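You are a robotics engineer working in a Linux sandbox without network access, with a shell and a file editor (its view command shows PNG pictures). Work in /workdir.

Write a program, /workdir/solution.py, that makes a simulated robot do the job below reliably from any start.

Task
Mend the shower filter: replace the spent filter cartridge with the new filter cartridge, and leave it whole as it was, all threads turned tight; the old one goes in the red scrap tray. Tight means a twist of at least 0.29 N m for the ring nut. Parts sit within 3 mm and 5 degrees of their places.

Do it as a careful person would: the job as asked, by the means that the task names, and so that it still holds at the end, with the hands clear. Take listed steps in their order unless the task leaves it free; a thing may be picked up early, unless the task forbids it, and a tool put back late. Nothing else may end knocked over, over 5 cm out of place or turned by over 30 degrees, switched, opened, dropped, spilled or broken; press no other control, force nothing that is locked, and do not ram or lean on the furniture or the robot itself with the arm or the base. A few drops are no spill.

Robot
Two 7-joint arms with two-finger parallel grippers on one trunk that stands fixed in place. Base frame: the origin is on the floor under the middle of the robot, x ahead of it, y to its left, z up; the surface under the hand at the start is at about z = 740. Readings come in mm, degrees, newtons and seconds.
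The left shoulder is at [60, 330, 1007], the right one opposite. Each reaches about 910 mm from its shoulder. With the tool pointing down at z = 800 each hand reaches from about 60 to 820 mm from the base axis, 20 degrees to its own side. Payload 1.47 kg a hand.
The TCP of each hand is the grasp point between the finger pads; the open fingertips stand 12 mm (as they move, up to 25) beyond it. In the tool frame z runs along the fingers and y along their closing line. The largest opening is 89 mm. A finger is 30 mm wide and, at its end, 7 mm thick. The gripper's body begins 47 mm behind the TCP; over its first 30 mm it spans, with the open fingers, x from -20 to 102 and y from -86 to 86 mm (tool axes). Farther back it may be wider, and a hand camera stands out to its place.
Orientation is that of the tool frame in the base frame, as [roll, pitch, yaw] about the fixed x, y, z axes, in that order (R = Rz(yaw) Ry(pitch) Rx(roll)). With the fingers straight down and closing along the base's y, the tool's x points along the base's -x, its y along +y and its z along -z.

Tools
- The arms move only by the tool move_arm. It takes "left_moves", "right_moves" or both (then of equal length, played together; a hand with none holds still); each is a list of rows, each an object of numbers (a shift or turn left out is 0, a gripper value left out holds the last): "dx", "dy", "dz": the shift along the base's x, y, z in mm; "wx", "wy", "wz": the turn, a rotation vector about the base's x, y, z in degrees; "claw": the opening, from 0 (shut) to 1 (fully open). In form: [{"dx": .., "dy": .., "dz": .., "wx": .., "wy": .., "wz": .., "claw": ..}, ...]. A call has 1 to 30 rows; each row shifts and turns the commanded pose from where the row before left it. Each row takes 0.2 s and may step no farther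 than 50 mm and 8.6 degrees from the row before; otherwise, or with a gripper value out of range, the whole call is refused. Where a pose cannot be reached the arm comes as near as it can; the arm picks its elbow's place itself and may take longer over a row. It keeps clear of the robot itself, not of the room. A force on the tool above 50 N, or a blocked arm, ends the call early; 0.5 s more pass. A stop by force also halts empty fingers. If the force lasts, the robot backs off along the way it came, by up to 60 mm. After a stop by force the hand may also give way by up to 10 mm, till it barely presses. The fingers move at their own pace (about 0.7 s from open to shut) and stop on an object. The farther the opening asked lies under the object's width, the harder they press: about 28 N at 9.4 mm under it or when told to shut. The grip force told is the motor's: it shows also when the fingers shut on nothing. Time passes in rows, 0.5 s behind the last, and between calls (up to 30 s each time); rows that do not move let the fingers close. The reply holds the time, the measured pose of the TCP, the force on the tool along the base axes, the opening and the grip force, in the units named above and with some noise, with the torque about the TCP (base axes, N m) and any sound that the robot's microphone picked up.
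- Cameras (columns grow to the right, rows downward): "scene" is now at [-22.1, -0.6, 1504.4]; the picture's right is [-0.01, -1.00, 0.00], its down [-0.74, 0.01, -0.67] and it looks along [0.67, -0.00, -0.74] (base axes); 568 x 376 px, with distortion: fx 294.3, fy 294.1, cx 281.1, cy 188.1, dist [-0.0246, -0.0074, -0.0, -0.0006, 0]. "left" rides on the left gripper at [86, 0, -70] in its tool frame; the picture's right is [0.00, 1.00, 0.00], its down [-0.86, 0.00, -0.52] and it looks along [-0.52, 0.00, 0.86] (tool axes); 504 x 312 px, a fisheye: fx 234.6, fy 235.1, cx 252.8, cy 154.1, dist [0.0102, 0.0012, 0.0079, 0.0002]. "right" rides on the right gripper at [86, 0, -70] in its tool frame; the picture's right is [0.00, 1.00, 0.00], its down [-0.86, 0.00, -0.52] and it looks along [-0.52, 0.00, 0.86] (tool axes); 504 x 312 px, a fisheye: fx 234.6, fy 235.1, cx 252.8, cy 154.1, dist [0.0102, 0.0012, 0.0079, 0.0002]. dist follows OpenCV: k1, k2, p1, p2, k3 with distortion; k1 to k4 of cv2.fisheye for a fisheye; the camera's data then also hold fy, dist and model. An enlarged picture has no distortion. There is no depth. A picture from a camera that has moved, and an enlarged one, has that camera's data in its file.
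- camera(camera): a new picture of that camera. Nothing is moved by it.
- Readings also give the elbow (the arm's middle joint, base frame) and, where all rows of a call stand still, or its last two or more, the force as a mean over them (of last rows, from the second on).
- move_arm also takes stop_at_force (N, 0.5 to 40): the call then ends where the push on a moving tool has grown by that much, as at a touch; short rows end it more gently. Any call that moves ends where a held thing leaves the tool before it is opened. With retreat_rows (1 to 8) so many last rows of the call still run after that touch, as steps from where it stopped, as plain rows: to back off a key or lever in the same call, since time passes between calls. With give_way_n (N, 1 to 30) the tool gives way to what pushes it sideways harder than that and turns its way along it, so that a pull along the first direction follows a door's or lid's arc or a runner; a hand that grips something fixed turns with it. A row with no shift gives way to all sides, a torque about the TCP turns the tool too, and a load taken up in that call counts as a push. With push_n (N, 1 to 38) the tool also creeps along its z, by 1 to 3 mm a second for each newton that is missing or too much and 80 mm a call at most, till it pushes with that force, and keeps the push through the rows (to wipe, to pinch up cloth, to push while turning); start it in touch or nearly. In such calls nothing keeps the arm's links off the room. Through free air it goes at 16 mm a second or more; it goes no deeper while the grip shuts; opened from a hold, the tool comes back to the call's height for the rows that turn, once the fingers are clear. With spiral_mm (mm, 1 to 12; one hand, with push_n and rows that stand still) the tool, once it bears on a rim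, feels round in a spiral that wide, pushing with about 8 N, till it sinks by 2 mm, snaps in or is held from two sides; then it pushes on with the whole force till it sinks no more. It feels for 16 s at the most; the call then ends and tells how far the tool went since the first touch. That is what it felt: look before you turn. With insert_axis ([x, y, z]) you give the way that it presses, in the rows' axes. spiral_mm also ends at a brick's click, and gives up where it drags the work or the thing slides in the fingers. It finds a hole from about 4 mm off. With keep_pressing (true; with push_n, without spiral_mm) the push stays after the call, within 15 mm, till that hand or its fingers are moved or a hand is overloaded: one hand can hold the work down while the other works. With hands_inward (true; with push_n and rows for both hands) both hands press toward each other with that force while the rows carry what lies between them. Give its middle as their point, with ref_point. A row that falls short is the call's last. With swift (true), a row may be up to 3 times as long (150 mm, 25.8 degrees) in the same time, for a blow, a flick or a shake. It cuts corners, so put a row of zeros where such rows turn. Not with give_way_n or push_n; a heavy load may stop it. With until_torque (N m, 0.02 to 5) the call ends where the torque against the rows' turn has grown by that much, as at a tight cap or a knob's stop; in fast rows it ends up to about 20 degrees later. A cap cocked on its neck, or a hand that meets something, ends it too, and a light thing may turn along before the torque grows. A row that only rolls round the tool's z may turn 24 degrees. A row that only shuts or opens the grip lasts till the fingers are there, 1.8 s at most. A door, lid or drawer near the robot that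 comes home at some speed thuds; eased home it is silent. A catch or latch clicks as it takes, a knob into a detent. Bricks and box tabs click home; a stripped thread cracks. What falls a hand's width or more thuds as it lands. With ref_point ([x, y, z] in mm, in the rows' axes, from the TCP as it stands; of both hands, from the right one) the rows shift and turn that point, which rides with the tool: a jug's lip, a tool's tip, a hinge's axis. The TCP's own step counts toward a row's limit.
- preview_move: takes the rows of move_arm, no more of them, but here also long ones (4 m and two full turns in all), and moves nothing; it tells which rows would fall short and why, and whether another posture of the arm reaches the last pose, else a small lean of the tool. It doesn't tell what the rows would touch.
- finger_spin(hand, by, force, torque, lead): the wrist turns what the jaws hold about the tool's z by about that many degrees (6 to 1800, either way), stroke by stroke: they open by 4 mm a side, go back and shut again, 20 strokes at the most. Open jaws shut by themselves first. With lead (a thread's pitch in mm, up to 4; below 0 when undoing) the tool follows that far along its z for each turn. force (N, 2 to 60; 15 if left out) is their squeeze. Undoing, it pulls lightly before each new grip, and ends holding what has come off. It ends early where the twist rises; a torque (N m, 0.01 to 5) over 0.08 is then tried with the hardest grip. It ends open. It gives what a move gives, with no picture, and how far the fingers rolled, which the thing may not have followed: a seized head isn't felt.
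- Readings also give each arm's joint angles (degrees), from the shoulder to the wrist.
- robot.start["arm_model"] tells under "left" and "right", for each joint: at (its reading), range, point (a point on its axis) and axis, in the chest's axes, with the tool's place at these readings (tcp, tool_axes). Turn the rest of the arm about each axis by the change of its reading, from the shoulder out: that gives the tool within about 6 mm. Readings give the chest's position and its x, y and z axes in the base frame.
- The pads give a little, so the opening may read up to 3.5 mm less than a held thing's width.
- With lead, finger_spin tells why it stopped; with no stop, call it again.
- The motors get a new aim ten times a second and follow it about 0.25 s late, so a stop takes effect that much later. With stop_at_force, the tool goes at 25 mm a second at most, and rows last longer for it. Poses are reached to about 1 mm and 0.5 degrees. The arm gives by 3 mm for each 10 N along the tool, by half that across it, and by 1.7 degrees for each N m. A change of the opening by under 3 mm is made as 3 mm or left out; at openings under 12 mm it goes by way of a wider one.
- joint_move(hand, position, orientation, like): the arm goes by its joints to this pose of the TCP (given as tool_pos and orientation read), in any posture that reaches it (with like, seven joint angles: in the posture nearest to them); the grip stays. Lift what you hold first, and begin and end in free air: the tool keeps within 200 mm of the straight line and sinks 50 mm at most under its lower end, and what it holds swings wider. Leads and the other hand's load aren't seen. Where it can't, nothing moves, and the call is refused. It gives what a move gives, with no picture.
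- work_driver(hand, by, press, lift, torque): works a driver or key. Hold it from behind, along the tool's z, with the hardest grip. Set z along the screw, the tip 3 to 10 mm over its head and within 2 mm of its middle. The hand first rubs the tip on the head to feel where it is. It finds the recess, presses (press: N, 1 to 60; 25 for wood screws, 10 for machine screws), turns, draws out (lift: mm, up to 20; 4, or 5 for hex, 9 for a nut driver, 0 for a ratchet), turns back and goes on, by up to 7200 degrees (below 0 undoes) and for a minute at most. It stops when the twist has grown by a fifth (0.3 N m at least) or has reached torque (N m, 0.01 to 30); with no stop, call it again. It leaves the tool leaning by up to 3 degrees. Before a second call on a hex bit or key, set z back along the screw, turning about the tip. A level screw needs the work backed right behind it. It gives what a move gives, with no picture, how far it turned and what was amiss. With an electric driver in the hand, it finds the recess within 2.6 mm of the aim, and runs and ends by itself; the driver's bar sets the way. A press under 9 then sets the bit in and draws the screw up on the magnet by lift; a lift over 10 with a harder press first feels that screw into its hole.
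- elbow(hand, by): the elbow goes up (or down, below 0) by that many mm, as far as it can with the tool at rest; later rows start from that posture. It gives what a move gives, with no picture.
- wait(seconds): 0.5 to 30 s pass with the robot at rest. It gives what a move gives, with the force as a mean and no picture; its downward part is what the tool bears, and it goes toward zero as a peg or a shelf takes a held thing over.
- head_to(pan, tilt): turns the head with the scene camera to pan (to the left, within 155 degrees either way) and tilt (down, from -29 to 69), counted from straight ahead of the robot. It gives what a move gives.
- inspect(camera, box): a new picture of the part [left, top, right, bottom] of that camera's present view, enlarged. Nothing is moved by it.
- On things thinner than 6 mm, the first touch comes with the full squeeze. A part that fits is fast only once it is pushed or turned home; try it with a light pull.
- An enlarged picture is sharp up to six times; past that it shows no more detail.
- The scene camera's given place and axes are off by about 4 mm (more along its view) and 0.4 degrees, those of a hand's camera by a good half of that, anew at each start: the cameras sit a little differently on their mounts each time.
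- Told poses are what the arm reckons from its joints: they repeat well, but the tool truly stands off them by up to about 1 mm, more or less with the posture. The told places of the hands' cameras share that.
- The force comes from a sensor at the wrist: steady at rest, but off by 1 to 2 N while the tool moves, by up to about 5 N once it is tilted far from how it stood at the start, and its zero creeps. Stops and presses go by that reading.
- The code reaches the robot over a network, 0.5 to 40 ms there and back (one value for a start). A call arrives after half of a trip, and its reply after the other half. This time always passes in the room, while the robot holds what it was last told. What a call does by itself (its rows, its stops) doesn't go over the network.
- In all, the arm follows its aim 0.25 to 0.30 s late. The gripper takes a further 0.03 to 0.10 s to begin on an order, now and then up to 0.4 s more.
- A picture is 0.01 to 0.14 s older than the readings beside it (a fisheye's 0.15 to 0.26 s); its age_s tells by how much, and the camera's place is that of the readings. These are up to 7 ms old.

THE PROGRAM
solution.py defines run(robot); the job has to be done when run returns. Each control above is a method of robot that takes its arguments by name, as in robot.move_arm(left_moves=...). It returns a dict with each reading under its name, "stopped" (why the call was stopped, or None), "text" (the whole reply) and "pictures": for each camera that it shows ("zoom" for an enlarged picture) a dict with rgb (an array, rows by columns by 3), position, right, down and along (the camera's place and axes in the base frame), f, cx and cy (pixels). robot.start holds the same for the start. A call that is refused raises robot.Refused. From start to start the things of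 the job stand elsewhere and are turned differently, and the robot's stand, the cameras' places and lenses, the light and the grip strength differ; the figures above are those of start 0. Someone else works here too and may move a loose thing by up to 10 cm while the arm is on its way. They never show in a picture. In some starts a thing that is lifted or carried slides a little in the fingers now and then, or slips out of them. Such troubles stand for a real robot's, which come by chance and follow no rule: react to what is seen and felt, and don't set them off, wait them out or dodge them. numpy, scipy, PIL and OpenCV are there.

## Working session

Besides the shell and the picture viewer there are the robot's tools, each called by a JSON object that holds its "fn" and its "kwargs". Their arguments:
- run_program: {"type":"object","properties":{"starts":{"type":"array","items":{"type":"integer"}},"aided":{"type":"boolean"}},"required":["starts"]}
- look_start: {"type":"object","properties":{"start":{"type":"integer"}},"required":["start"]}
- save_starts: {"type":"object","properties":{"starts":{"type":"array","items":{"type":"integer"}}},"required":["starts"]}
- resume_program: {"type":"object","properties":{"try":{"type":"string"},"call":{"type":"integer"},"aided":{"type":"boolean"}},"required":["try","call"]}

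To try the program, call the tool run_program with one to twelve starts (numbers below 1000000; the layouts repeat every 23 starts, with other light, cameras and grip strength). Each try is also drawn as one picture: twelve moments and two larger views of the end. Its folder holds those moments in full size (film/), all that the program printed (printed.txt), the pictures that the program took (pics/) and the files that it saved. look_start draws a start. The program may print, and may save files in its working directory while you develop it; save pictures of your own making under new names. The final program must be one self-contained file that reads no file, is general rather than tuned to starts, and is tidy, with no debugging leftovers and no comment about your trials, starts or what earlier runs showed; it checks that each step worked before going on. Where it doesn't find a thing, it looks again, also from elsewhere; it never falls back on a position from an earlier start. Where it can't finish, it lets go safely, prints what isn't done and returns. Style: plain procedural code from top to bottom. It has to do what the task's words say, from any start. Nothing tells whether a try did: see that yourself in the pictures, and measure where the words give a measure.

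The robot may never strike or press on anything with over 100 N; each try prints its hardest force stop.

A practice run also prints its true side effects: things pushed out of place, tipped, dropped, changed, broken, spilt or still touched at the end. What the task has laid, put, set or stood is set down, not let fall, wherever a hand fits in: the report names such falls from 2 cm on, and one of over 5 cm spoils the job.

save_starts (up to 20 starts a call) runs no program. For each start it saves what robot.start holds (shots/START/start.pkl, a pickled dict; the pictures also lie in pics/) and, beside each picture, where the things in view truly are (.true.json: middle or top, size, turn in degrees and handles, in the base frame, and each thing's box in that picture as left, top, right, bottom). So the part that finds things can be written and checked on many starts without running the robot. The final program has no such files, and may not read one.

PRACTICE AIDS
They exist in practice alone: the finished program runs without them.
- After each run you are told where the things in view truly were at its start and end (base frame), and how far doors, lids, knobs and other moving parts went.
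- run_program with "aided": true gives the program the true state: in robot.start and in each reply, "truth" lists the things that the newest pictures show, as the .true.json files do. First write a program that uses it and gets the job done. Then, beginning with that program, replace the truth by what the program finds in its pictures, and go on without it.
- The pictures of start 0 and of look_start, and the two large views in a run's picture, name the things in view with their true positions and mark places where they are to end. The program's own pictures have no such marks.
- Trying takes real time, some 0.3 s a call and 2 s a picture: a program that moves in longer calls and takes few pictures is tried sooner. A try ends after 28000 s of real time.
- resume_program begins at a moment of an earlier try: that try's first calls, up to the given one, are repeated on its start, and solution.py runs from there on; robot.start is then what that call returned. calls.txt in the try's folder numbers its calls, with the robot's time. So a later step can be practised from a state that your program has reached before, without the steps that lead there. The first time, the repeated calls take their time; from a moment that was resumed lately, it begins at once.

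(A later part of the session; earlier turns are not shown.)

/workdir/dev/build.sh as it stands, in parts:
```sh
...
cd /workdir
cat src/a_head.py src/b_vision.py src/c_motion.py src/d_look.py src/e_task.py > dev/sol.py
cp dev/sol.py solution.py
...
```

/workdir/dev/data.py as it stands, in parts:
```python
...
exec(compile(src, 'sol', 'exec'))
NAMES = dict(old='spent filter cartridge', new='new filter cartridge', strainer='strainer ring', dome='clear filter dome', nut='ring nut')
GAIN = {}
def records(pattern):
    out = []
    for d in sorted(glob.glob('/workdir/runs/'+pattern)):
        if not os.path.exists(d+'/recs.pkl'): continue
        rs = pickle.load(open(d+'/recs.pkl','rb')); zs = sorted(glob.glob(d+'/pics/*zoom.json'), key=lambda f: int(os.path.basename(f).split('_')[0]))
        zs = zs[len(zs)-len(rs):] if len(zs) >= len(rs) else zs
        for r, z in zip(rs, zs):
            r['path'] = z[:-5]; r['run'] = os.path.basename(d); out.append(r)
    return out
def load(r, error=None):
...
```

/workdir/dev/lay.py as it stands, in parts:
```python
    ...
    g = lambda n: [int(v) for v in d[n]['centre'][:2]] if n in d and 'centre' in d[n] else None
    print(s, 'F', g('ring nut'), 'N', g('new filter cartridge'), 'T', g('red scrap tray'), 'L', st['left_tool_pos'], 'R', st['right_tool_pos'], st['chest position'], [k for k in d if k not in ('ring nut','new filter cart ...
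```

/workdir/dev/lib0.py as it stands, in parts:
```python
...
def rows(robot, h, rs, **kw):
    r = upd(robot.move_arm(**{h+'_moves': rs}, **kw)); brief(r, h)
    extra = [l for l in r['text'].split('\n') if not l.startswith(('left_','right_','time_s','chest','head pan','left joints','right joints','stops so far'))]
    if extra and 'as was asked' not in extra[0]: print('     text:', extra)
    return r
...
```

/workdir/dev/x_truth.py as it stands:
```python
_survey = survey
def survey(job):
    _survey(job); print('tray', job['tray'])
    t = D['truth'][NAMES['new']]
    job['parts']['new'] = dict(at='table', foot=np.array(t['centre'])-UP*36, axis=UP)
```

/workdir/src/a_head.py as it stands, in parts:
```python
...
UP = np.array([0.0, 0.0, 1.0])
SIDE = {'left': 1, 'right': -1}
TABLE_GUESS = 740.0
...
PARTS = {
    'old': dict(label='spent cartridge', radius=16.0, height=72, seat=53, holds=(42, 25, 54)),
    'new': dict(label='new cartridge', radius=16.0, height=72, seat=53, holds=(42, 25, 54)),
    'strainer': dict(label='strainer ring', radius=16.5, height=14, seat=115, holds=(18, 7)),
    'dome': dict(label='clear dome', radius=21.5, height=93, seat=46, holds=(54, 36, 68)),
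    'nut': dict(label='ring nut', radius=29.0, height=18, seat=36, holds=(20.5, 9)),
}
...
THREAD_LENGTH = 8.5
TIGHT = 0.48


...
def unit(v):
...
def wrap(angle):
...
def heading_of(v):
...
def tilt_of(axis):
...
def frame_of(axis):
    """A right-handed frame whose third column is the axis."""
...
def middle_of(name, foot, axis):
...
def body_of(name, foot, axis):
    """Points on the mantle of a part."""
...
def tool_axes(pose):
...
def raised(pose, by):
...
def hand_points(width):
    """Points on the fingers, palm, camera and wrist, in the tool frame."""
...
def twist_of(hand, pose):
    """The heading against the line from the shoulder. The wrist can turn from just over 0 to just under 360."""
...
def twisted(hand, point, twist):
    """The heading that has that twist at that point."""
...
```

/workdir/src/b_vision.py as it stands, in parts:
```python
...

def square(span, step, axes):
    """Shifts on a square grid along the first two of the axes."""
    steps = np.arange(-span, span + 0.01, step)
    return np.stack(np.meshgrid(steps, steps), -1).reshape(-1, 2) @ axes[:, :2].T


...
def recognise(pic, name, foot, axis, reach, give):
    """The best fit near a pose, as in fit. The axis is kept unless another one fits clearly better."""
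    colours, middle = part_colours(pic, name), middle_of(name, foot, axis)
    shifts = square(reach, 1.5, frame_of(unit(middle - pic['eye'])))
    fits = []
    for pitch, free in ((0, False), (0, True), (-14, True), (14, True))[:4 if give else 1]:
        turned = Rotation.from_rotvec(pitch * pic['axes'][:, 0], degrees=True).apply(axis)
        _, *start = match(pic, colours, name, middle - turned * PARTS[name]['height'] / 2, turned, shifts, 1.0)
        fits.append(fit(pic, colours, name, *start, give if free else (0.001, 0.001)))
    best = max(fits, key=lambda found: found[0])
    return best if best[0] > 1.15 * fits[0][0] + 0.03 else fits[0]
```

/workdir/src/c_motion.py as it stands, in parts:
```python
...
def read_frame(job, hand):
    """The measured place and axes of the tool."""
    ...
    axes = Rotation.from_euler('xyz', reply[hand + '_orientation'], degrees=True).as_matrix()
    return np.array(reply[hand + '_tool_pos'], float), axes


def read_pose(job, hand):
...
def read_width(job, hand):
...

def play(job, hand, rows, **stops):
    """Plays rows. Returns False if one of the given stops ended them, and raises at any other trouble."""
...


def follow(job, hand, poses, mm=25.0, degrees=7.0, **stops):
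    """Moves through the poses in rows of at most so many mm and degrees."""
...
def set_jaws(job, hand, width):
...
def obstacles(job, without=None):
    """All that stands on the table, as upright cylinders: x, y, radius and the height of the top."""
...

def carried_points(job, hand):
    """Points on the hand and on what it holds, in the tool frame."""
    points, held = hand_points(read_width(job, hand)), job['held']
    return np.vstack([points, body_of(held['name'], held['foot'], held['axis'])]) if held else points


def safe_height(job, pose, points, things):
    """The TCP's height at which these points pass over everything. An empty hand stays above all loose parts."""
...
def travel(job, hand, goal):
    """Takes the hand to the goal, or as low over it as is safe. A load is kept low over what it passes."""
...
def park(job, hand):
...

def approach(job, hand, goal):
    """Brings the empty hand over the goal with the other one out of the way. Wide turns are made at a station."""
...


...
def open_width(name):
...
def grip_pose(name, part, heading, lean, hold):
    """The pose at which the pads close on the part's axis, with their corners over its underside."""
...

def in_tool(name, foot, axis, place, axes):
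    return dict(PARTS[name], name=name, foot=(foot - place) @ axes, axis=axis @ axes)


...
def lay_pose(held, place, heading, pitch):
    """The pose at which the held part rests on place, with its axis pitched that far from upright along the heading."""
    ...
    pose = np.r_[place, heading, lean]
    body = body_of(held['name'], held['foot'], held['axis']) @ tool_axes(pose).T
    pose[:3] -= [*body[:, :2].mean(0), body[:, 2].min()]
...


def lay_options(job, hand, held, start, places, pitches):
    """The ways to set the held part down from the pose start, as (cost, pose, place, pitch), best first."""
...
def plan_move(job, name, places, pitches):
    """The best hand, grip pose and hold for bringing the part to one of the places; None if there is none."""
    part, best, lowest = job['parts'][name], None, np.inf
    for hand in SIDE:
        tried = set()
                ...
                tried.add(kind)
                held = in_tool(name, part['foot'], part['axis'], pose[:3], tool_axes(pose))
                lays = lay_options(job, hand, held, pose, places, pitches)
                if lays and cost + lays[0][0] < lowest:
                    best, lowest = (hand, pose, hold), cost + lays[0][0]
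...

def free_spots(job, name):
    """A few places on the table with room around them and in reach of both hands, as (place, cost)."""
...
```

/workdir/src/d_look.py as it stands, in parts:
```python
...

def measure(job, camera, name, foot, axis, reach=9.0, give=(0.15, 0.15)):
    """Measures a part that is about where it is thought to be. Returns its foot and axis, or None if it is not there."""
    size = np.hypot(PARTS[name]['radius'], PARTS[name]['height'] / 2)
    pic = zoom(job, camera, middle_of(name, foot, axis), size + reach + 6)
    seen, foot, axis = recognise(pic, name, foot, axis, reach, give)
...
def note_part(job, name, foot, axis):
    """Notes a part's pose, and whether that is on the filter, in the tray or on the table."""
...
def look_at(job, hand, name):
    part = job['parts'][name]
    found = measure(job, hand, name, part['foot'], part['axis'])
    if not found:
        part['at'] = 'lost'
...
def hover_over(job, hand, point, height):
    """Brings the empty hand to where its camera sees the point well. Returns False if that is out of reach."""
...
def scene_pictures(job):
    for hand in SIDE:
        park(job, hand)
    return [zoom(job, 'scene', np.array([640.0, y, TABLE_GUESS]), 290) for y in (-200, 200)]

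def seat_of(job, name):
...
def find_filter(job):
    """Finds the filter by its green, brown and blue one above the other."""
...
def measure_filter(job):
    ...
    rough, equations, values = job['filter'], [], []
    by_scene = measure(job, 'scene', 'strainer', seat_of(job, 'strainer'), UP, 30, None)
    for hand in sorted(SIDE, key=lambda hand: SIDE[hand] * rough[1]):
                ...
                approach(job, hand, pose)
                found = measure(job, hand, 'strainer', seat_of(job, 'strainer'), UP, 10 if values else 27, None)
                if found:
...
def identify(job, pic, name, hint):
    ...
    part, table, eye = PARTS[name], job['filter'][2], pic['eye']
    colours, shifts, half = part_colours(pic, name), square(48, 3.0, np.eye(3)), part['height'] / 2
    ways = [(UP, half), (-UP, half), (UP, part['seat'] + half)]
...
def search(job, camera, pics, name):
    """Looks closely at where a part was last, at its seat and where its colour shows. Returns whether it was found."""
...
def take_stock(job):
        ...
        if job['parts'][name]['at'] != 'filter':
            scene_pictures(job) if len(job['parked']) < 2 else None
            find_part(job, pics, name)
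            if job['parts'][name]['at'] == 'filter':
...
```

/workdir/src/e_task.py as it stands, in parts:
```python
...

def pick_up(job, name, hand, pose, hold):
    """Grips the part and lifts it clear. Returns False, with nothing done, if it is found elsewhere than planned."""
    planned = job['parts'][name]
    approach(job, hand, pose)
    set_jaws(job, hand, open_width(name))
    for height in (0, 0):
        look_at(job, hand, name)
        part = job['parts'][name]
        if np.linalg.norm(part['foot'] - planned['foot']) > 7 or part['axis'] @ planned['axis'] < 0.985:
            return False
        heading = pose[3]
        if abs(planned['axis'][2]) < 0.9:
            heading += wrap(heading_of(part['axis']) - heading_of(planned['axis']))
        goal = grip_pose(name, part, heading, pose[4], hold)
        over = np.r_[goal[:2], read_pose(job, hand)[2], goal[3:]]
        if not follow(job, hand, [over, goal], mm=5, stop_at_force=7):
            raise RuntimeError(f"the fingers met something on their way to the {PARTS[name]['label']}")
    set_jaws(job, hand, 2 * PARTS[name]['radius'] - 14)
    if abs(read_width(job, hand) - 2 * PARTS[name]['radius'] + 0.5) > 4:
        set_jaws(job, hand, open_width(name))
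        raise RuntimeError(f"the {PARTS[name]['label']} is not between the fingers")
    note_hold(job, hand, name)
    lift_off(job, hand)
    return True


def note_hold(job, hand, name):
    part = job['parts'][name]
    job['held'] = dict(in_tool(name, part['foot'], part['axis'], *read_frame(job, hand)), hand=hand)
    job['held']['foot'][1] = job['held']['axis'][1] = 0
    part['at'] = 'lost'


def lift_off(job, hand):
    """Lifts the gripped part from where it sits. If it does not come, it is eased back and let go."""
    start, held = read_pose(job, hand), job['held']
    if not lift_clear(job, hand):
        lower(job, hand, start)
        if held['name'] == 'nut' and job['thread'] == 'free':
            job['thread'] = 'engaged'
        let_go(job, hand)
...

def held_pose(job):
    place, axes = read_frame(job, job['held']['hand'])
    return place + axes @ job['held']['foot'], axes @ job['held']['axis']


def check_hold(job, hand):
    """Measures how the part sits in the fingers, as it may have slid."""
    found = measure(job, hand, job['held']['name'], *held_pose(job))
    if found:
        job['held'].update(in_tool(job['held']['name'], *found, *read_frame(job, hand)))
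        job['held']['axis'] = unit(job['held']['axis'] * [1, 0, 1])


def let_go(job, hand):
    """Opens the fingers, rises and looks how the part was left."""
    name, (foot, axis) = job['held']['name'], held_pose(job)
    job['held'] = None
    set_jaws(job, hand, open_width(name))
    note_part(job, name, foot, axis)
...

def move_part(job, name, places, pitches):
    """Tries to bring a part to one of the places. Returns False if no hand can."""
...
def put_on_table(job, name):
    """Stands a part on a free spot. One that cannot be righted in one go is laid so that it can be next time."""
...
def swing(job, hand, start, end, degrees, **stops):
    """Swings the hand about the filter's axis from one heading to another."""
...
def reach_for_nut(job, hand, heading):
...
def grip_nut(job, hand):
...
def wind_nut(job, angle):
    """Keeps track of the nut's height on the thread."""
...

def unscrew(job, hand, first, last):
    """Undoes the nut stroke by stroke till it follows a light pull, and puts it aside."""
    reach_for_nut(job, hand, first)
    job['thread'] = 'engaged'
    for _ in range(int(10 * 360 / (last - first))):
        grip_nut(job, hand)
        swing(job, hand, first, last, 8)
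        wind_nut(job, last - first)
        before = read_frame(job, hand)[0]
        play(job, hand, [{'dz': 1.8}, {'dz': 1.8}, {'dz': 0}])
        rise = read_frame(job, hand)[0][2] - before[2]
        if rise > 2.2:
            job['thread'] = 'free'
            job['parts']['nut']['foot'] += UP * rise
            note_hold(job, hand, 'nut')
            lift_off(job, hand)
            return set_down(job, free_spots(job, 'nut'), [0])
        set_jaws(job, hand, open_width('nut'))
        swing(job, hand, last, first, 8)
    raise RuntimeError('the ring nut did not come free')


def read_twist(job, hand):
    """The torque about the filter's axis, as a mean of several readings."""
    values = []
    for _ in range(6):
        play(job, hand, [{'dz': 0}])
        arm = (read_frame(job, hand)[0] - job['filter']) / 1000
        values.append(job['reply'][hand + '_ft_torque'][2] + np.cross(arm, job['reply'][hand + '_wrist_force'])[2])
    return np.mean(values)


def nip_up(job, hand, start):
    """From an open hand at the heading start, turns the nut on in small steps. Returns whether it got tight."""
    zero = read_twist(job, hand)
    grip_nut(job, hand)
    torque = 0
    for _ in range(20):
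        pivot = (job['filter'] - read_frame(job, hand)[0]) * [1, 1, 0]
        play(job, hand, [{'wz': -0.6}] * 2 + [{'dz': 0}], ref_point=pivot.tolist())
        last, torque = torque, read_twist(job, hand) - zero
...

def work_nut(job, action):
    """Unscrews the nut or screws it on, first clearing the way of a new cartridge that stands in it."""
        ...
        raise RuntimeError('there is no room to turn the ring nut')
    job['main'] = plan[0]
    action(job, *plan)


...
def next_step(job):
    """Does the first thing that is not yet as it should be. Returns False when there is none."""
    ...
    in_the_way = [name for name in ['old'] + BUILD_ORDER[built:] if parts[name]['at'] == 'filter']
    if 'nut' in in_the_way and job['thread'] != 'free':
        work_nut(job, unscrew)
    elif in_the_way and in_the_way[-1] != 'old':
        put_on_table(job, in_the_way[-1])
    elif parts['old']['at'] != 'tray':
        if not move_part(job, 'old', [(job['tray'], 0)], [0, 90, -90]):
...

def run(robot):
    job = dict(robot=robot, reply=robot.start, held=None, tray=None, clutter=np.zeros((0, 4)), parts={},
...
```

View /workdir/m0.png

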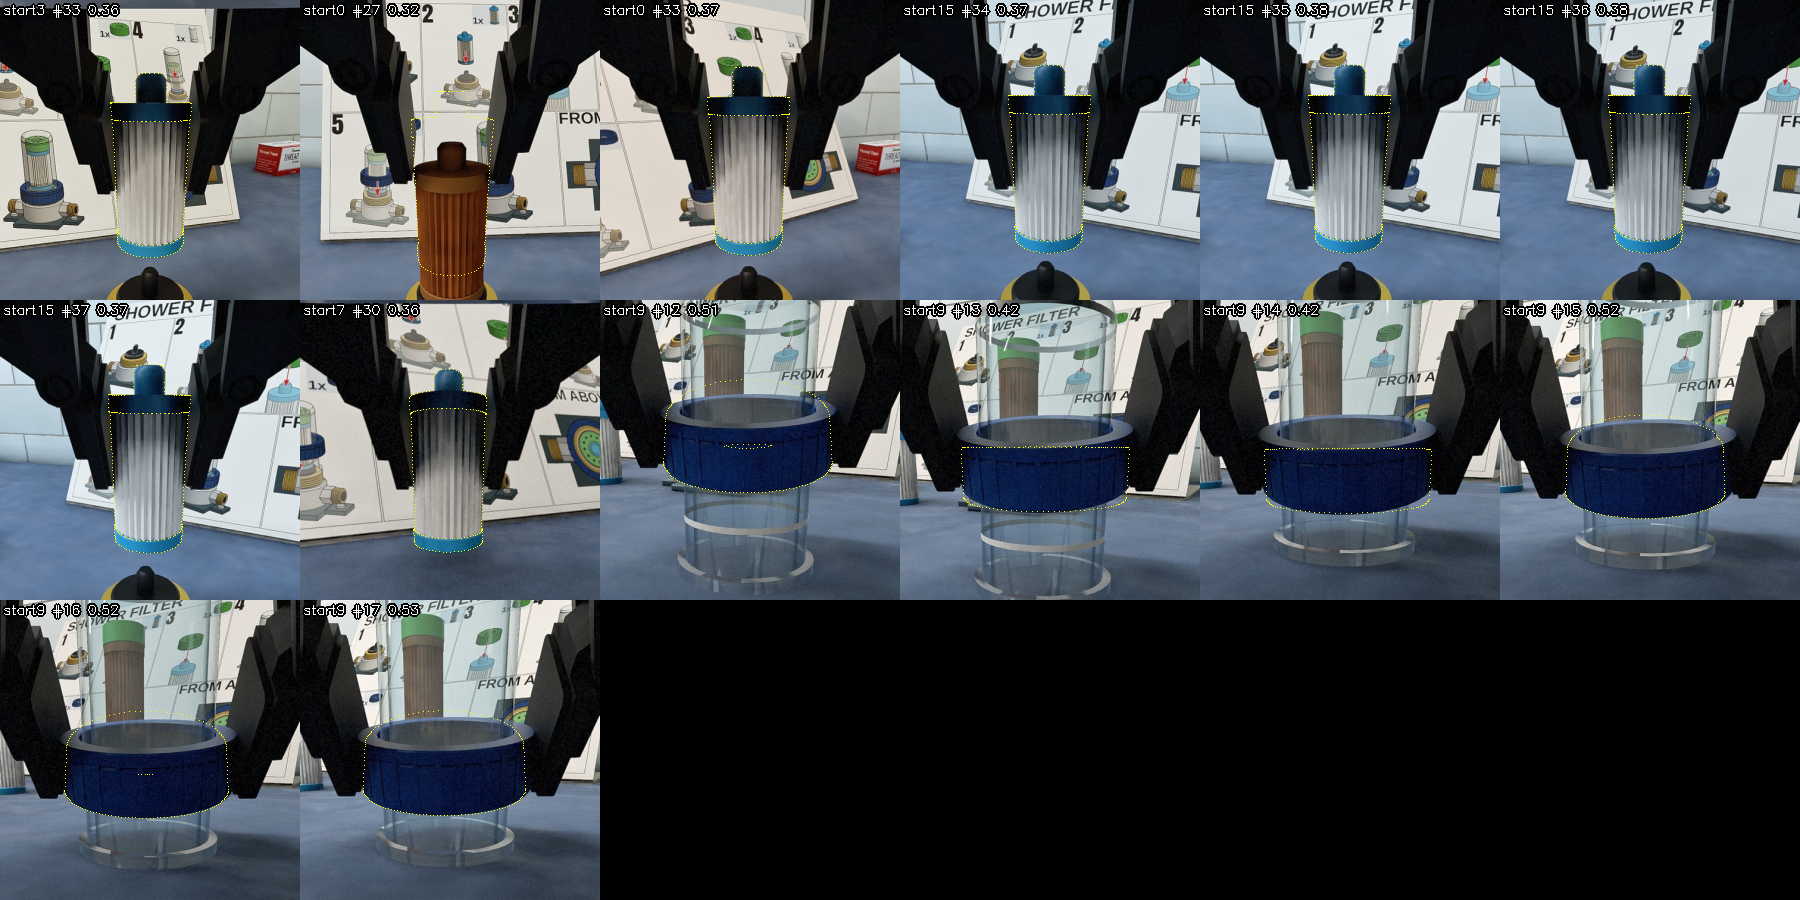

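```bash
cd /workdir && python3 - <<'E'
def sub(path, pairs):
    s = open(path).read()
    for a, b in pairs:
        assert s.count(a) == 1, (path, a, s.count(a))
        s = s.replace(a, b)
    open(path, 'w').write(s)
sub('src/a_head.py', [("TIGHT = 0.48\n", "NUT_SAG = 12.0\nTIGHT = 0.29\n")])
sub('src/b_vision.py', [
('''def square(span, step, axes):
    """Shifts on a square grid along the first two of the axes."""
    steps = np.arange(-span, span + 0.01, step)
    return np.stack(np.meshgrid(steps, steps), -1).reshape(-1, 2) @ axes[:, :2].T
''', '''def shift_grid(spans, step, axes):
    """Shifts of up to the two spans along the first two of the axes."""
    steps = [np.arange(-span, span + 0.01, step) for span in spans]
    return np.stack(np.meshgrid(*steps), -1).reshape(-1, 2) @ axes[:, :2].T
'''),
("square(reach, 1.5, frame_of(unit(middle - pic['eye'])))", "shift_grid(reach, 1.5, pic['axes'])")])
sub('src/d_look.py', [
("reach=9.0, give", "reach=(9, 9), give"), ("size + reach + 6", "size + max(reach) / 2 + 10"),
("UP, 30, None)", "UP, (30, 30), None)"),
("""                found = measure(job, hand, 'strainer', seat_of(job, 'strainer'), UP, 10 if values else 27, None)""",
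 """                found = measure(job, hand, 'strainer', seat_of(job, 'strainer'), UP, (9, 9) if values else (27, 27), None)"""),
("square(48, 3.0, np.eye(3))", "shift_grid((48, 48), 3.0, np.eye(3))"),
("""    for hand in SIDE:
        park(job, hand)
    return [zoom""", """    park_both(job)
    return [zoom"""),
("""    part = job['parts'][name]
    if search(job, 'scene', pics, name):""", """    part = job['parts'][name]
    park_both(job)
    if search(job, 'scene', pics, name):"""),
("""            scene_pictures(job) if len(job['parked']) < 2 else None
""", ""),
])
sub('src/c_motion.py', [
('''def carried_points(job, hand):
    """Points on the hand and on what it holds, in the tool frame."""
    points, held = hand_points(read_width(job, hand)), job['held']
    return np.vstack([points, body_of(held['name'], held['foot'], held['axis'])]) if held else points
''', '''def load_points(held, sag):
    """Points on the held part and on the nut, if that rides on it and hangs so far below, in the tool frame."""
    body = body_of(held['name'], held['foot'], held['axis'])
    return np.vstack([body, body_of('nut', held['foot'] - sag * held['axis'], held['axis'])]) if held['rider'] else body


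def carried_points(job, hand):
    """Points on the hand and on what it holds, in the tool frame."""
    points = hand_points(read_width(job, hand))
    return np.vstack([points, load_points(job['held'], NUT_SAG)]) if job['held'] else points
'''),
('''def approach(job''', '''def park_both(job):
    for hand in SIDE:
        park(job, hand)


def approach(job'''),
('''def in_tool(name, foot, axis, place, axes):
    return dict(PARTS[name], name=name, foot=(foot - place) @ axes, axis=axis @ axes)
''', '''def nut_rides(job):
    """Whether the nut is round the dome, so that it comes along on the dome's flange."""
    dome, nut = job['parts']['dome'], job['parts']['nut']
    off = middle_of('nut', nut['foot'], nut['axis']) - middle_of('dome', dome['foot'], dome['axis'])
    return dome['axis'][2] > -0.5 and abs(off @ dome['axis']) < 54 and np.linalg.norm(np.cross(off, dome['axis'])) < 12


def in_tool(job, name, place, axes):
    """The part as a tool at that place and with those axes would hold it."""
    part = job['parts'][name]
    return dict(PARTS[name], name=name, foot=(part['foot'] - place) @ axes * [1, 0, 1],
                axis=unit(part['axis'] @ axes * [1, 0, 1]), rider=name == 'dome' and nut_rides(job))
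'''),
("body = body_of(held['name'], held['foot'], held['axis']) @ tool_axes(pose).T", "body = load_points(held, 0) @ tool_axes(pose).T"),
("""    part, best, lowest = job['parts'][name], None, np.inf
""", """    best, lowest = None, np.inf
"""),
("""                held = in_tool(name, part['foot'], part['axis'], pose[:3], tool_axes(pose))
                lays = lay_options(job, hand, held, pose, places, pitches)
""", """                lays = lay_options(job, hand, in_tool(job, name, pose[:3], tool_axes(pose)), pose, places, pitches)
"""),
("""            job['held'] = None
            raise""", """            lose_hold(job)
            raise"""),
('''def play(job''', '''def held_pose(job):
    place, axes = read_frame(job, job['held']['hand'])
    return place + axes @ job['held']['foot'], axes @ job['held']['axis']


def lose_hold(job):
    """Notes where the load left the fingers. It counts as lost till it is seen."""
    foot, axis = held_pose(job)
    for name in [job['held']['name']] + ['nut'] * int(job['held']['rider']):
        job['parts'][name] = dict(at='lost', foot=foot, axis=axis)
    job['held'] = None


def play(job'''),
])
s = open('src/e_task.py').read()
a = s.index('def pick_up'); b = s.index('def move_part')
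s = s[:a] + '''def pick_up(job, name, hand, pose, hold):
    """Grips the part and lifts it clear. Returns False, with nothing done, if it is found elsewhere than planned."""
    planned, label = job['parts'][name], PARTS[name]['label']
    approach(job, hand, pose)
    set_jaws(job, hand, open_width(name))
    for _ in range(2):
        look_at(job, hand, name)
        part = job['parts'][name]
        if np.linalg.norm(part['foot'] - planned['foot']) > 9 or part['axis'] @ planned['axis'] < 0.985:
            return False
        heading = pose[3]
        if abs(planned['axis'][2]) < 0.9:
            heading += wrap(heading_of(part['axis']) - heading_of(planned['axis']))
        goal = grip_pose(name, part, heading, pose[4], hold)
        over = np.r_[goal[:2], read_pose(job, hand)[2], goal[3:]]
        if not follow(job, hand, [over, goal], mm=5, stop_at_force=7):
            raise RuntimeError(f'the fingers met something on their way to the {label}')
    set_jaws(job, hand, 2 * PARTS[name]['radius'] - 14)
    if abs(read_width(job, hand) - 2 * PARTS[name]['radius'] + 0.5) > 4:
        set_jaws(job, hand, open_width(name))
        raise RuntimeError(f'the {label} is not between the fingers')
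    job['held'] = dict(in_tool(job, name, *read_frame(job, hand)), hand=hand)
    for gone in [name] + ['nut'] * int(job['held']['rider']):
        job['parts'][gone]['at'] = 'lost'
    start = read_pose(job, hand)
    if not lift_clear(job, hand):
        if name in ('dome', 'nut') and planned['at'] == 'filter':
            job['thread'] = 'engaged'
        lower(job, hand, start, 2)
        let_go(job, hand)
        raise RuntimeError(f'the {label} did not come off')
    return True


def lift_clear(job, hand):
    pose = read_pose(job, hand)
    pose[2] = max(pose[2], safe_height(job, pose, carried_points(job, hand), obstacles(job)))
    return follow(job, hand, [pose], mm=5, stop_at_force=12)


def check_hold(job, hand):
    """Measures how the part sits in the fingers, as it may have slid."""
    held, (place, axes) = job['held'], read_frame(job, hand)
    found = measure(job, hand, held['name'], *held_pose(job), (3, 36), (0.15, 0.001))
    if found:
        held.update(foot=(found[0] - place) @ axes, axis=unit(found[1] @ axes * [1, 0, 1]))


def lower(job, hand, pose, slack):
    """Lowers the held part till it touches. Returns whether it went as deep as the pose, but for the slack."""
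    for force in (3.5, 9):
        follow(job, hand, [raised(pose, -4)], mm=2, stop_at_force=force)
        if read_pose(job, hand)[2] < pose[2] + slack:
            return True
    return False


def let_go(job, hand):
    """Opens the fingers, rises and looks how the part was left."""
    name = job['held']['name']
    lose_hold(job)
    set_jaws(job, hand, open_width(name))
    note_part(job, name, job['parts'][name]['foot'], job['parts'][name]['axis'])
    pose = read_pose(job, hand)
    pose[2] = max(pose[2] + 40, safe_height(job, pose, carried_points(job, hand), obstacles(job)))
    follow(job, hand, [pose], mm=15)
    look_at(job, hand, name)
    if name == 'dome' and job['parts']['strainer']['at'] == 'filter':
        job['parts']['strainer']['at'] = 'lost'


def set_down(job, places, pitches):
    """Carries the held part to the best of the places and sets it down there."""
    hand, held = job['held']['hand'], job['held']
    check_hold(job, hand)
    options = lay_options(job, hand, held, read_pose(job, hand), places, pitches)
    if not options:
        raise RuntimeError(f"the {held['label']} cannot be set down as it is held")
    _, pose, place, pitch = options[0]
    for aside in ((0, 0), (0, 0), (1.5, 0), (-1.5, 0), (0, 1.5), (0, -1.5)):
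        travel(job, hand, pose)
        check_hold(job, hand)
        pose = lay_pose(held, place + [*aside, 0], pose[3], pitch)
        if abs(pose[4] - read_pose(job, hand)[4]) > 4:
            travel(job, hand, pose)
        for _ in range(2):
            follow(job, hand, [np.r_[pose[:2], read_pose(job, hand)[2], pose[3:]]])
        if lower(job, hand, pose, 2 if place[2] > job['filter'][2] + 20 else 7):
            return let_go(job, hand)
        lift_clear(job, hand)
    raise RuntimeError(f"the {held['label']} did not go down")


def put_aside(job):
    """Gets a part that could not be placed out of the fingers: on a free spot, or else as it hangs."""
    hand, held = job['held']['hand'], job['held']
    spots = free_spots(job, held['name'])
    held['tries'] = held.get('tries', 0) + 1
    lift_clear(job, hand)
    if held['tries'] == 1:
        return set_down(job, spots, [0] if lay_options(job, hand, held, read_pose(job, hand), spots, [0]) else [90, -90])
    if held['tries'] == 2 and spots:
        pose = read_pose(job, hand)
        travel(job, hand, np.r_[spots[0][0], twisted(hand, spots[0][0], twist_of(hand, pose)), pose[4]])
    follow(job, hand, [raised(read_pose(job, hand), -200)], mm=3, stop_at_force=5)
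    let_go(job, hand)


''' + s[b:]
a = s.index('def unscrew'); b = s.index('def work_nut')
s = s[:a] + '''def unscrew(job, hand, first, last):
    """Undoes the nut stroke by stroke till it follows a light pull."""
    reach_for_nut(job, hand, first)
    job['thread'] = 'engaged'
    for _ in range(int(10 * 360 / (last - first))):
        grip_nut(job, hand)
        swing(job, hand, first, last, 8)
        wind_nut(job, last - first)
        before = read_pose(job, hand)[2]
        play(job, hand, [{'dz': 1.8}, {'dz': 1.8}, {'dz': 0}])
        if read_pose(job, hand)[2] > before + 2.2:
            job['thread'] = 'free'
            return
        set_jaws(job, hand, open_width('nut'))
        swing(job, hand, last, first, 8)
    raise RuntimeError('the ring nut did not come free')


def read_twist(job, hand):
    """The torque about the filter's axis. It rattles in a hard grip, so this is an upper value of many readings."""
    values = []
    for rows in (1, 2, 3) * 4:
        play(job, hand, [{'dz': 0}] * rows)
        arm = (read_frame(job, hand)[0] - job['filter']) / 1000
        values.append(job['reply'][hand + '_ft_torque'][2] + np.cross(arm, job['reply'][hand + '_wrist_force'])[2])
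    return sorted(values)[-3]


def nip_up(job, hand, angle):
    """Turns the nut on in small steps, by that angle at most, till it bears twice the twist asked for.
    Returns whether it got tight; the pads may slip before that, but not under one and a half times the twist."""
    zero, most = read_twist(job, hand), 0
    grip_nut(job, hand)
    for _ in range(int(angle / 3)):
        pivot = (job['filter'] - read_frame(job, hand)[0]) * [1, 1, 0]
        play(job, hand, [{'wz': -1}] * 3 + [{'dz': 0}], ref_point=pivot.tolist())
        most = max(most, read_twist(job, hand) - zero)
        if most > 2.1 * TIGHT:
            break
    set_jaws(job, hand, open_width('nut'))
    return most > 1.5 * TIGHT


def screw_on(job, hand, first, last):
    """Does the nut up stroke by stroke till it resists, and then nips it up."""
    reach_for_nut(job, hand, last)
    job['thread'] = 'engaged'
    for _ in range(int(10 * 360 / (last - first))):
        grip_nut(job, hand)
        resisted = not swing(job, hand, last, first, 3, until_torque=0.22)
        heading = first + wrap(read_pose(job, hand)[3] - first)
        wind_nut(job, heading - last)
        set_jaws(job, hand, open_width('nut'))
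        swing(job, hand, heading, last, 8)
        if resisted:
            if nip_up(job, hand, last - first):
                job['thread'] = 'tight'
                return
            swing(job, hand, first + wrap(read_pose(job, hand)[3] - first), last, 8)
    raise RuntimeError('the ring nut did not get tight')


''' + s[b:]
s = s.replace('''    job['main'] = plan[0]
    action(job, *plan)
''', '''    job['main'] = hand = plan[0]
    try:
        action(job, *plan)
    finally:
        if abs(read_width(job, hand) - 58) < 12:
            set_jaws(job, hand, open_width('nut'))
    hover_over(job, hand, job['filter'], 180)
    look_at(job, hand, 'nut')
''')
s = s.replace('''    if 'nut' in in_the_way and job['thread'] != 'free':
        work_nut(job, unscrew)
''', '''    if 'nut' in in_the_way and job['thread'] != 'free':
        work_nut(job, unscrew)
    elif 'dome' in in_the_way and nut_rides(job):
        put_on_table(job, 'dome')
''')
a = s.index('def run(robot)')
s = s[:a] + '''def work(job):
    """Takes step after step. After a setback it frees its hands, finds all parts again and goes on from there."""
    for _ in range(70):
        try:
            if job['held']:
                put_aside(job)
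            if not job['measured']:
                find_filter(job)
                measure_filter(job)
                job['measured'] = True
            take_stock(job)
            if not next_step(job):
                return True
        except (RuntimeError, job['robot'].Refused) as trouble:
            print(f'Setback: {trouble}.')
            job['setbacks'] += 1
            if job['setbacks'] > 15 and not job['held'] or job['setbacks'] > 20:
                break
    return False


def run(robot):
    job = dict(robot=robot, reply=robot.start, held=None, tray=None, clutter=np.zeros((0, 4)), measured=False,
               parts={'new': dict(at='lost', foot=np.array([500.0, 0.0, TABLE_GUESS]), axis=UP)},
               filter=np.array([2000.0, 0.0, TABLE_GUESS]), thread='tight', main='right', setbacks=0, parked=set(),
               dice=np.random.default_rng(0))
    job['mounts'] = camera_mounts(job)
    done = work(job)
    park_both(job)
    print('Done.' if done else 'Not done.')
'''
open('src/e_task.py','w').write(s)
E
cat > dev/wrap.py <<'E'

# ---- practice wrapper
import sys, traceback, pickle, time, base64, copy, zlib
np.set_printoptions(precision=1, suppress=True, linewidth=200)
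NAMES = dict(old='spent filter cartridge', new='new filter cartridge', strainer='strainer ring', dome='clear filter dome', nut='ring nut')
D = dict(truth={}, recs=[], n=0, last={}, job=None, calls=0, snaps={}, slips=0, slip=None, seen=0)
SLIP = dict(p=0, most=0, names=NAMES)
def _note(r):
    t = r.get('truth') or []
    t = t['things'] if isinstance(t, dict) else t
    D['last'] = {x['name']: x for x in t}
    D['truth'].update(D['last'])
def _vs(name, foot, axis):
    t = D['last'].get(NAMES[name])
    if not t: return ''
    return '| true %s tilt %s' % (t['centre'], t['tilt']) + ('' if foot is None else ' err %s' % (middle_of(name, foot, axis)-t['centre']))
class Spy:
    def __init__(s, robot): s.r = robot; s.start = robot.start; s.Refused = robot.Refused
    def inspect(s, **k):
        D['calls'] += 1
        r = s.r.inspect(**k); _note(r); D['n'] += 1
        job = D['job']; cam = k['camera']
        D['recs'].append(dict(n=D['n'], camera=cam, truth=D['last'], t=job['reply']['time_s'], error=job['mounts'][cam]['error'].copy(), gain=job['mounts'][cam]['gain'], point=D['point'],
            frame=None if cam == 'scene' else read_frame(job, cam), width=None if cam == 'scene' else read_width(job, cam), held=job['held'] and dict(job['held']),
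            parts={k: dict(v) for k, v in job['parts'].items()}, filter=job['filter'].copy()))
        return r
    def move_arm(s, **k):
        h = 'left' if 'left_moves' in k else 'right'; rows = k[h+'_moves']; job = D['job']
        if D['slip'] is not None and job['held'] and len(k) == 1 and len(rows) > 6:
            i = int(D['slip']*(len(rows)-4)); D['slip'] = None; D['slips'] += 1; w = 2*job['held']['radius']
            rows = [dict(x) for x in rows[:i+3]]; rows[i]['claw'] = (w+10)/89
            s.r.move_arm(**{h+'_moves': rows}); D['calls'] += 1
            k = {h+'_moves': [{'claw': (w-14)/89}, {'dz': 0}]}; print('   MADE SLIP')
        D['calls'] += 1
        r = s.r.move_arm(**k)
        extra = [l for l in r['text'].split('\n') if not l.startswith(('left_','right_','time_s','chest','head pan','left joints','right joints','stops so far')) and 'as was asked' not in l]
        if extra: print('      t=%.0f'%r['time_s'], h, r[h+'_tool_pos'], 'F', r[h+'_wrist_force'], [e[:110] for e in extra])
        return r
    def __getattr__(s, k):
        f = getattr(s.r, k)
        def g(**kw):
            r = f(**kw); D['calls'] += 1
            if r['stopped']: print('      ', k, r['stopped'])
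            return r
        return g
_mounts, _zoom = camera_mounts, zoom
def camera_mounts(job):
    D['job'] = job
    return _mounts(job)
def zoom(job, camera, point, radius):
    D['point'] = point
    return _zoom(job, camera, point, radius)
def _logged(f, show=lambda *a: ''):
    def g(job, *a, **k):
        print('%s t=%.0f' % (f.__name__, job['reply']['time_s']), show(job, *a))
        return f(job, *a, **k)
    return g
pick_up = _logged(pick_up, lambda job, n, h, p, hold: f'{n} {h} {p} twist {twist_of(h,p):.0f} hold {hold}')
lower = _logged(lower, lambda job, h, p, s: f'{p} twist {twist_of(h,p):.0f} now {read_pose(job,h)} held {job["held"]["foot"]} {job["held"]["rider"]}')
let_go = _logged(let_go, lambda job, h: f'{read_pose(job,h)}')
put_aside = _logged(put_aside)
unscrew = _logged(unscrew, lambda job, h, a, b: f'{h} {a:.0f} {b:.0f}')
screw_on = _logged(screw_on, lambda job, h, a, b: f'{h} {a:.0f} {b:.0f}')
nip_up = _logged(nip_up, lambda job, *a: f"{job['parts']['nut']['foot']}")
_sd = set_down
def set_down(job, *a):
    if D['slips'] < SLIP['most'] and job['held']['name'] in SLIP['names'] and D['rng'].random() < SLIP['p']: D['slip'] = SLIP.get('at', D['rng'].random())
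    try: return _sd(job, *a)
    finally: D['slip'] = None
_rt = read_twist
def read_twist(job, hand):
    v = _rt(job, hand); print('   twist %.2f at %.1f' % (v, read_pose(job, hand)[3])); return v
_measure, _recognise, _identify, _stock = measure, recognise, identify, take_stock
def recognise(*a):
    out = _recognise(*a); D['seen'] = out[0]; return out
def measure(job, hand, name, foot, axis, *a, **k):
    out = _measure(job, hand, name, foot, axis, *a, **k)
    D['recs'][-1].update(name=name, foot=foot, axis=axis, out=out, args=a)
    print('   #%d %s %s seen %.2f' % (D['n'], hand[0], name, D['seen']), 'None' if out is None else '%s tilt %.1f moved %s' % (out[0], tilt_of(out[1]), out[0]-foot), _vs(name, *(out or (None, None))))
    return out
def identify(job, pic, name, hint):
    out = _identify(job, pic, name, hint); D['recs'][-1].update(ident=name, hint=hint, out=out[1:], seen=out[0])
    print('   #%d %s ident %s at %s seen %.2f %s tilt %.0f head %.0f' % (D['n'], D['recs'][-1]['camera'][0], name, hint.round(), out[0], out[1], tilt_of(out[2]), heading_of(out[2])), _vs(name, *out[1:]))
    return out
def take_stock(job):
    D['snaps'][D['calls']] = copy.deepcopy({k: v for k, v in job.items() if k not in ('robot', 'reply', 'open')})
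    print('== stock call %d t=%.0f' % (D['calls'], job['reply']['time_s']), job['thread'])
    _stock(job); print('   tray', job['tray'], D['truth'].get('scrap', {}).get('top', ''), {k: v['at'] for k, v in job['parts'].items()})
_mf = measure_filter
def measure_filter(job):
    print('rough filter', job['filter']); _mf(job)
    print('filter', job['filter'], 'errors', *[job['mounts'][c]['error'] for c in ('left', 'right', 'scene')])
_work = work
def work(job):
    D['rng'] = np.random.default_rng(int(abs(job['reply']['left_tool_pos'][0])*10)+SLIP.get('seed', 0))
    return _work(job)
exec(EXTRA)
_run = run
def run(robot):
    out = sys.stdout; sys.stdout = open('log.txt', 'w'); t0 = time.process_time()
    _note(robot.start)
    try:
        if SNAP:
            D['calls'] = SNAP[0]
            D['job'] = job = dict(pickle.loads(zlib.decompress(base64.b64decode(SNAP[1]))), robot=Spy(robot), reply=robot.start)
            done = work(job); park_both(job); print('Done.' if done else 'Not done.')
        else: _run(Spy(robot))
    except BaseException as e: traceback.print_exc(file=sys.stdout); print('EXC', repr(e), file=out)
    pickle.dump(D['recs'], open('recs.pkl', 'wb')); pickle.dump(D['snaps'], open('snaps.pkl', 'wb'))
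    sys.stdout.close(); sys.stdout = out
    for line in open('log.txt'):
        if line.startswith(('Setback', 'Done', 'Not done')): print(line.strip())
    print('END t=%.0f cpu=%.0f made slips=%d' % (D['job']['reply']['time_s'], time.process_time()-t0, D['slips']))
E
cat > dev/build.py <<'E'
"""build.py final | build.py dev [extra code or file] [run call]"""
import sys, os, glob, pickle, base64, zlib, ast
os.chdir('/workdir')
s = ''.join(open(f).read() for f in sorted(glob.glob('src/*.py')))
print(len(s.split('\n')), 'lines')
if sys.argv[1] != 'final':
    extra = sys.argv[2] if len(sys.argv) > 2 else ''
    if extra.endswith('.py'): extra = open('dev/'+extra).read()
    snap = None
    if len(sys.argv) > 3:
        snaps = pickle.load(open('runs/%s/snaps.pkl' % sys.argv[3], 'rb'))
        snap = int(sys.argv[4]), base64.b64encode(zlib.compress(pickle.dumps(snaps[int(sys.argv[4])]))).decode()
    s += '\nEXTRA = %r\nSNAP = %r\n' % (extra, snap) + open('dev/wrap.py').read()
ast.parse(s); open('solution.py', 'w').write(s)
E
rm dev/build.sh dev/x_truth.py; python3 dev/build.py dev
```

```text
1149 lines
```

{"fn": "run_program", "kwargs": {"starts": [0,9], "aided": true}}

```text
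start 0: the program ran to its end; ended at 1301 s after 760 calls; force stops 0; side effects: none; picture: runs/024_start0/film.png
truly, at the start (base frame, mm): new filter cartridge middle [541.0, -120.0, 776.0], turned -98.0 degrees; strainer ring middle [658.0, -100.0, 862.0], turned -90.0 degrees; clear filter dome middle [658.0, -100.0, 832.0], turned -90.0 degrees; ring nut middle [658.0, -100.0, 785.0], turned -90.0 degrees; spent filter cartridge middle [658.0, -100.0, 829.0], turned -90.0 degrees; scrap top [698.0, 160.0, 744.0], turned -90.0 degrees
truly, at the end (base frame, mm): new filter cartridge middle [658.0, -100.0, 829.0], turned -111.0 degrees; strainer ring middle [658.0, -100.0, 862.0], turned -75.0 degrees; clear filter dome middle [658.0, -100.0, 832.0], turned -109.0 degrees; ring nut middle [658.0, -100.0, 785.0], turned -95.0 degrees; spent filter cartridge middle [703.0, 162.0, 780.0], turned 61.0 degrees; scrap top [698.0, 160.0, 744.0], turned -90.0 degrees
Setback: the spent cartridge slipped out of the fingers.
Setback: the spent cartridge slipped out of the fingers.
Setback: the right hand did not get there (out of reach).
Done.
END t=1301 cpu=30 made slips=0

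start 9: the program ran to its end; ended at 1153 s after 654 calls; force stops 0; side effects: none; picture: runs/024_start9/film.png
truly, at the start (base frame, mm): new filter cartridge middle [687.0, 209.0, 776.0], turned -121.0 degrees; strainer ring middle [708.0, 100.0, 862.0], turned -90.0 degrees; clear filter dome middle [708.0, 100.0, 832.0], turned -90.0 degrees; ring nut middle [708.0, 100.0, 785.0], turned -90.0 degrees; spent filter cartridge middle [708.0, 100.0, 829.0], turned -90.0 degrees; scrap top [748.0, 360.0, 744.0], turned -90.0 degrees
truly, at the end (base frame, mm): new filter cartridge middle [709.0, 100.0, 829.0], turned -129.0 degrees; strainer ring middle [709.0, 101.0, 862.0], turned -90.0 degrees; clear filter dome middle [708.0, 100.0, 832.0], turned -90.0 degrees; ring nut middle [708.0, 100.0, 785.0], turned -40.0 degrees; spent filter cartridge middle [750.0, 362.0, 780.0], turned -78.0 degrees; scrap top [748.0, 360.0, 744.0], turned -90.0 degrees
Done.
END t=1153 cpu=18 made slips=0
```

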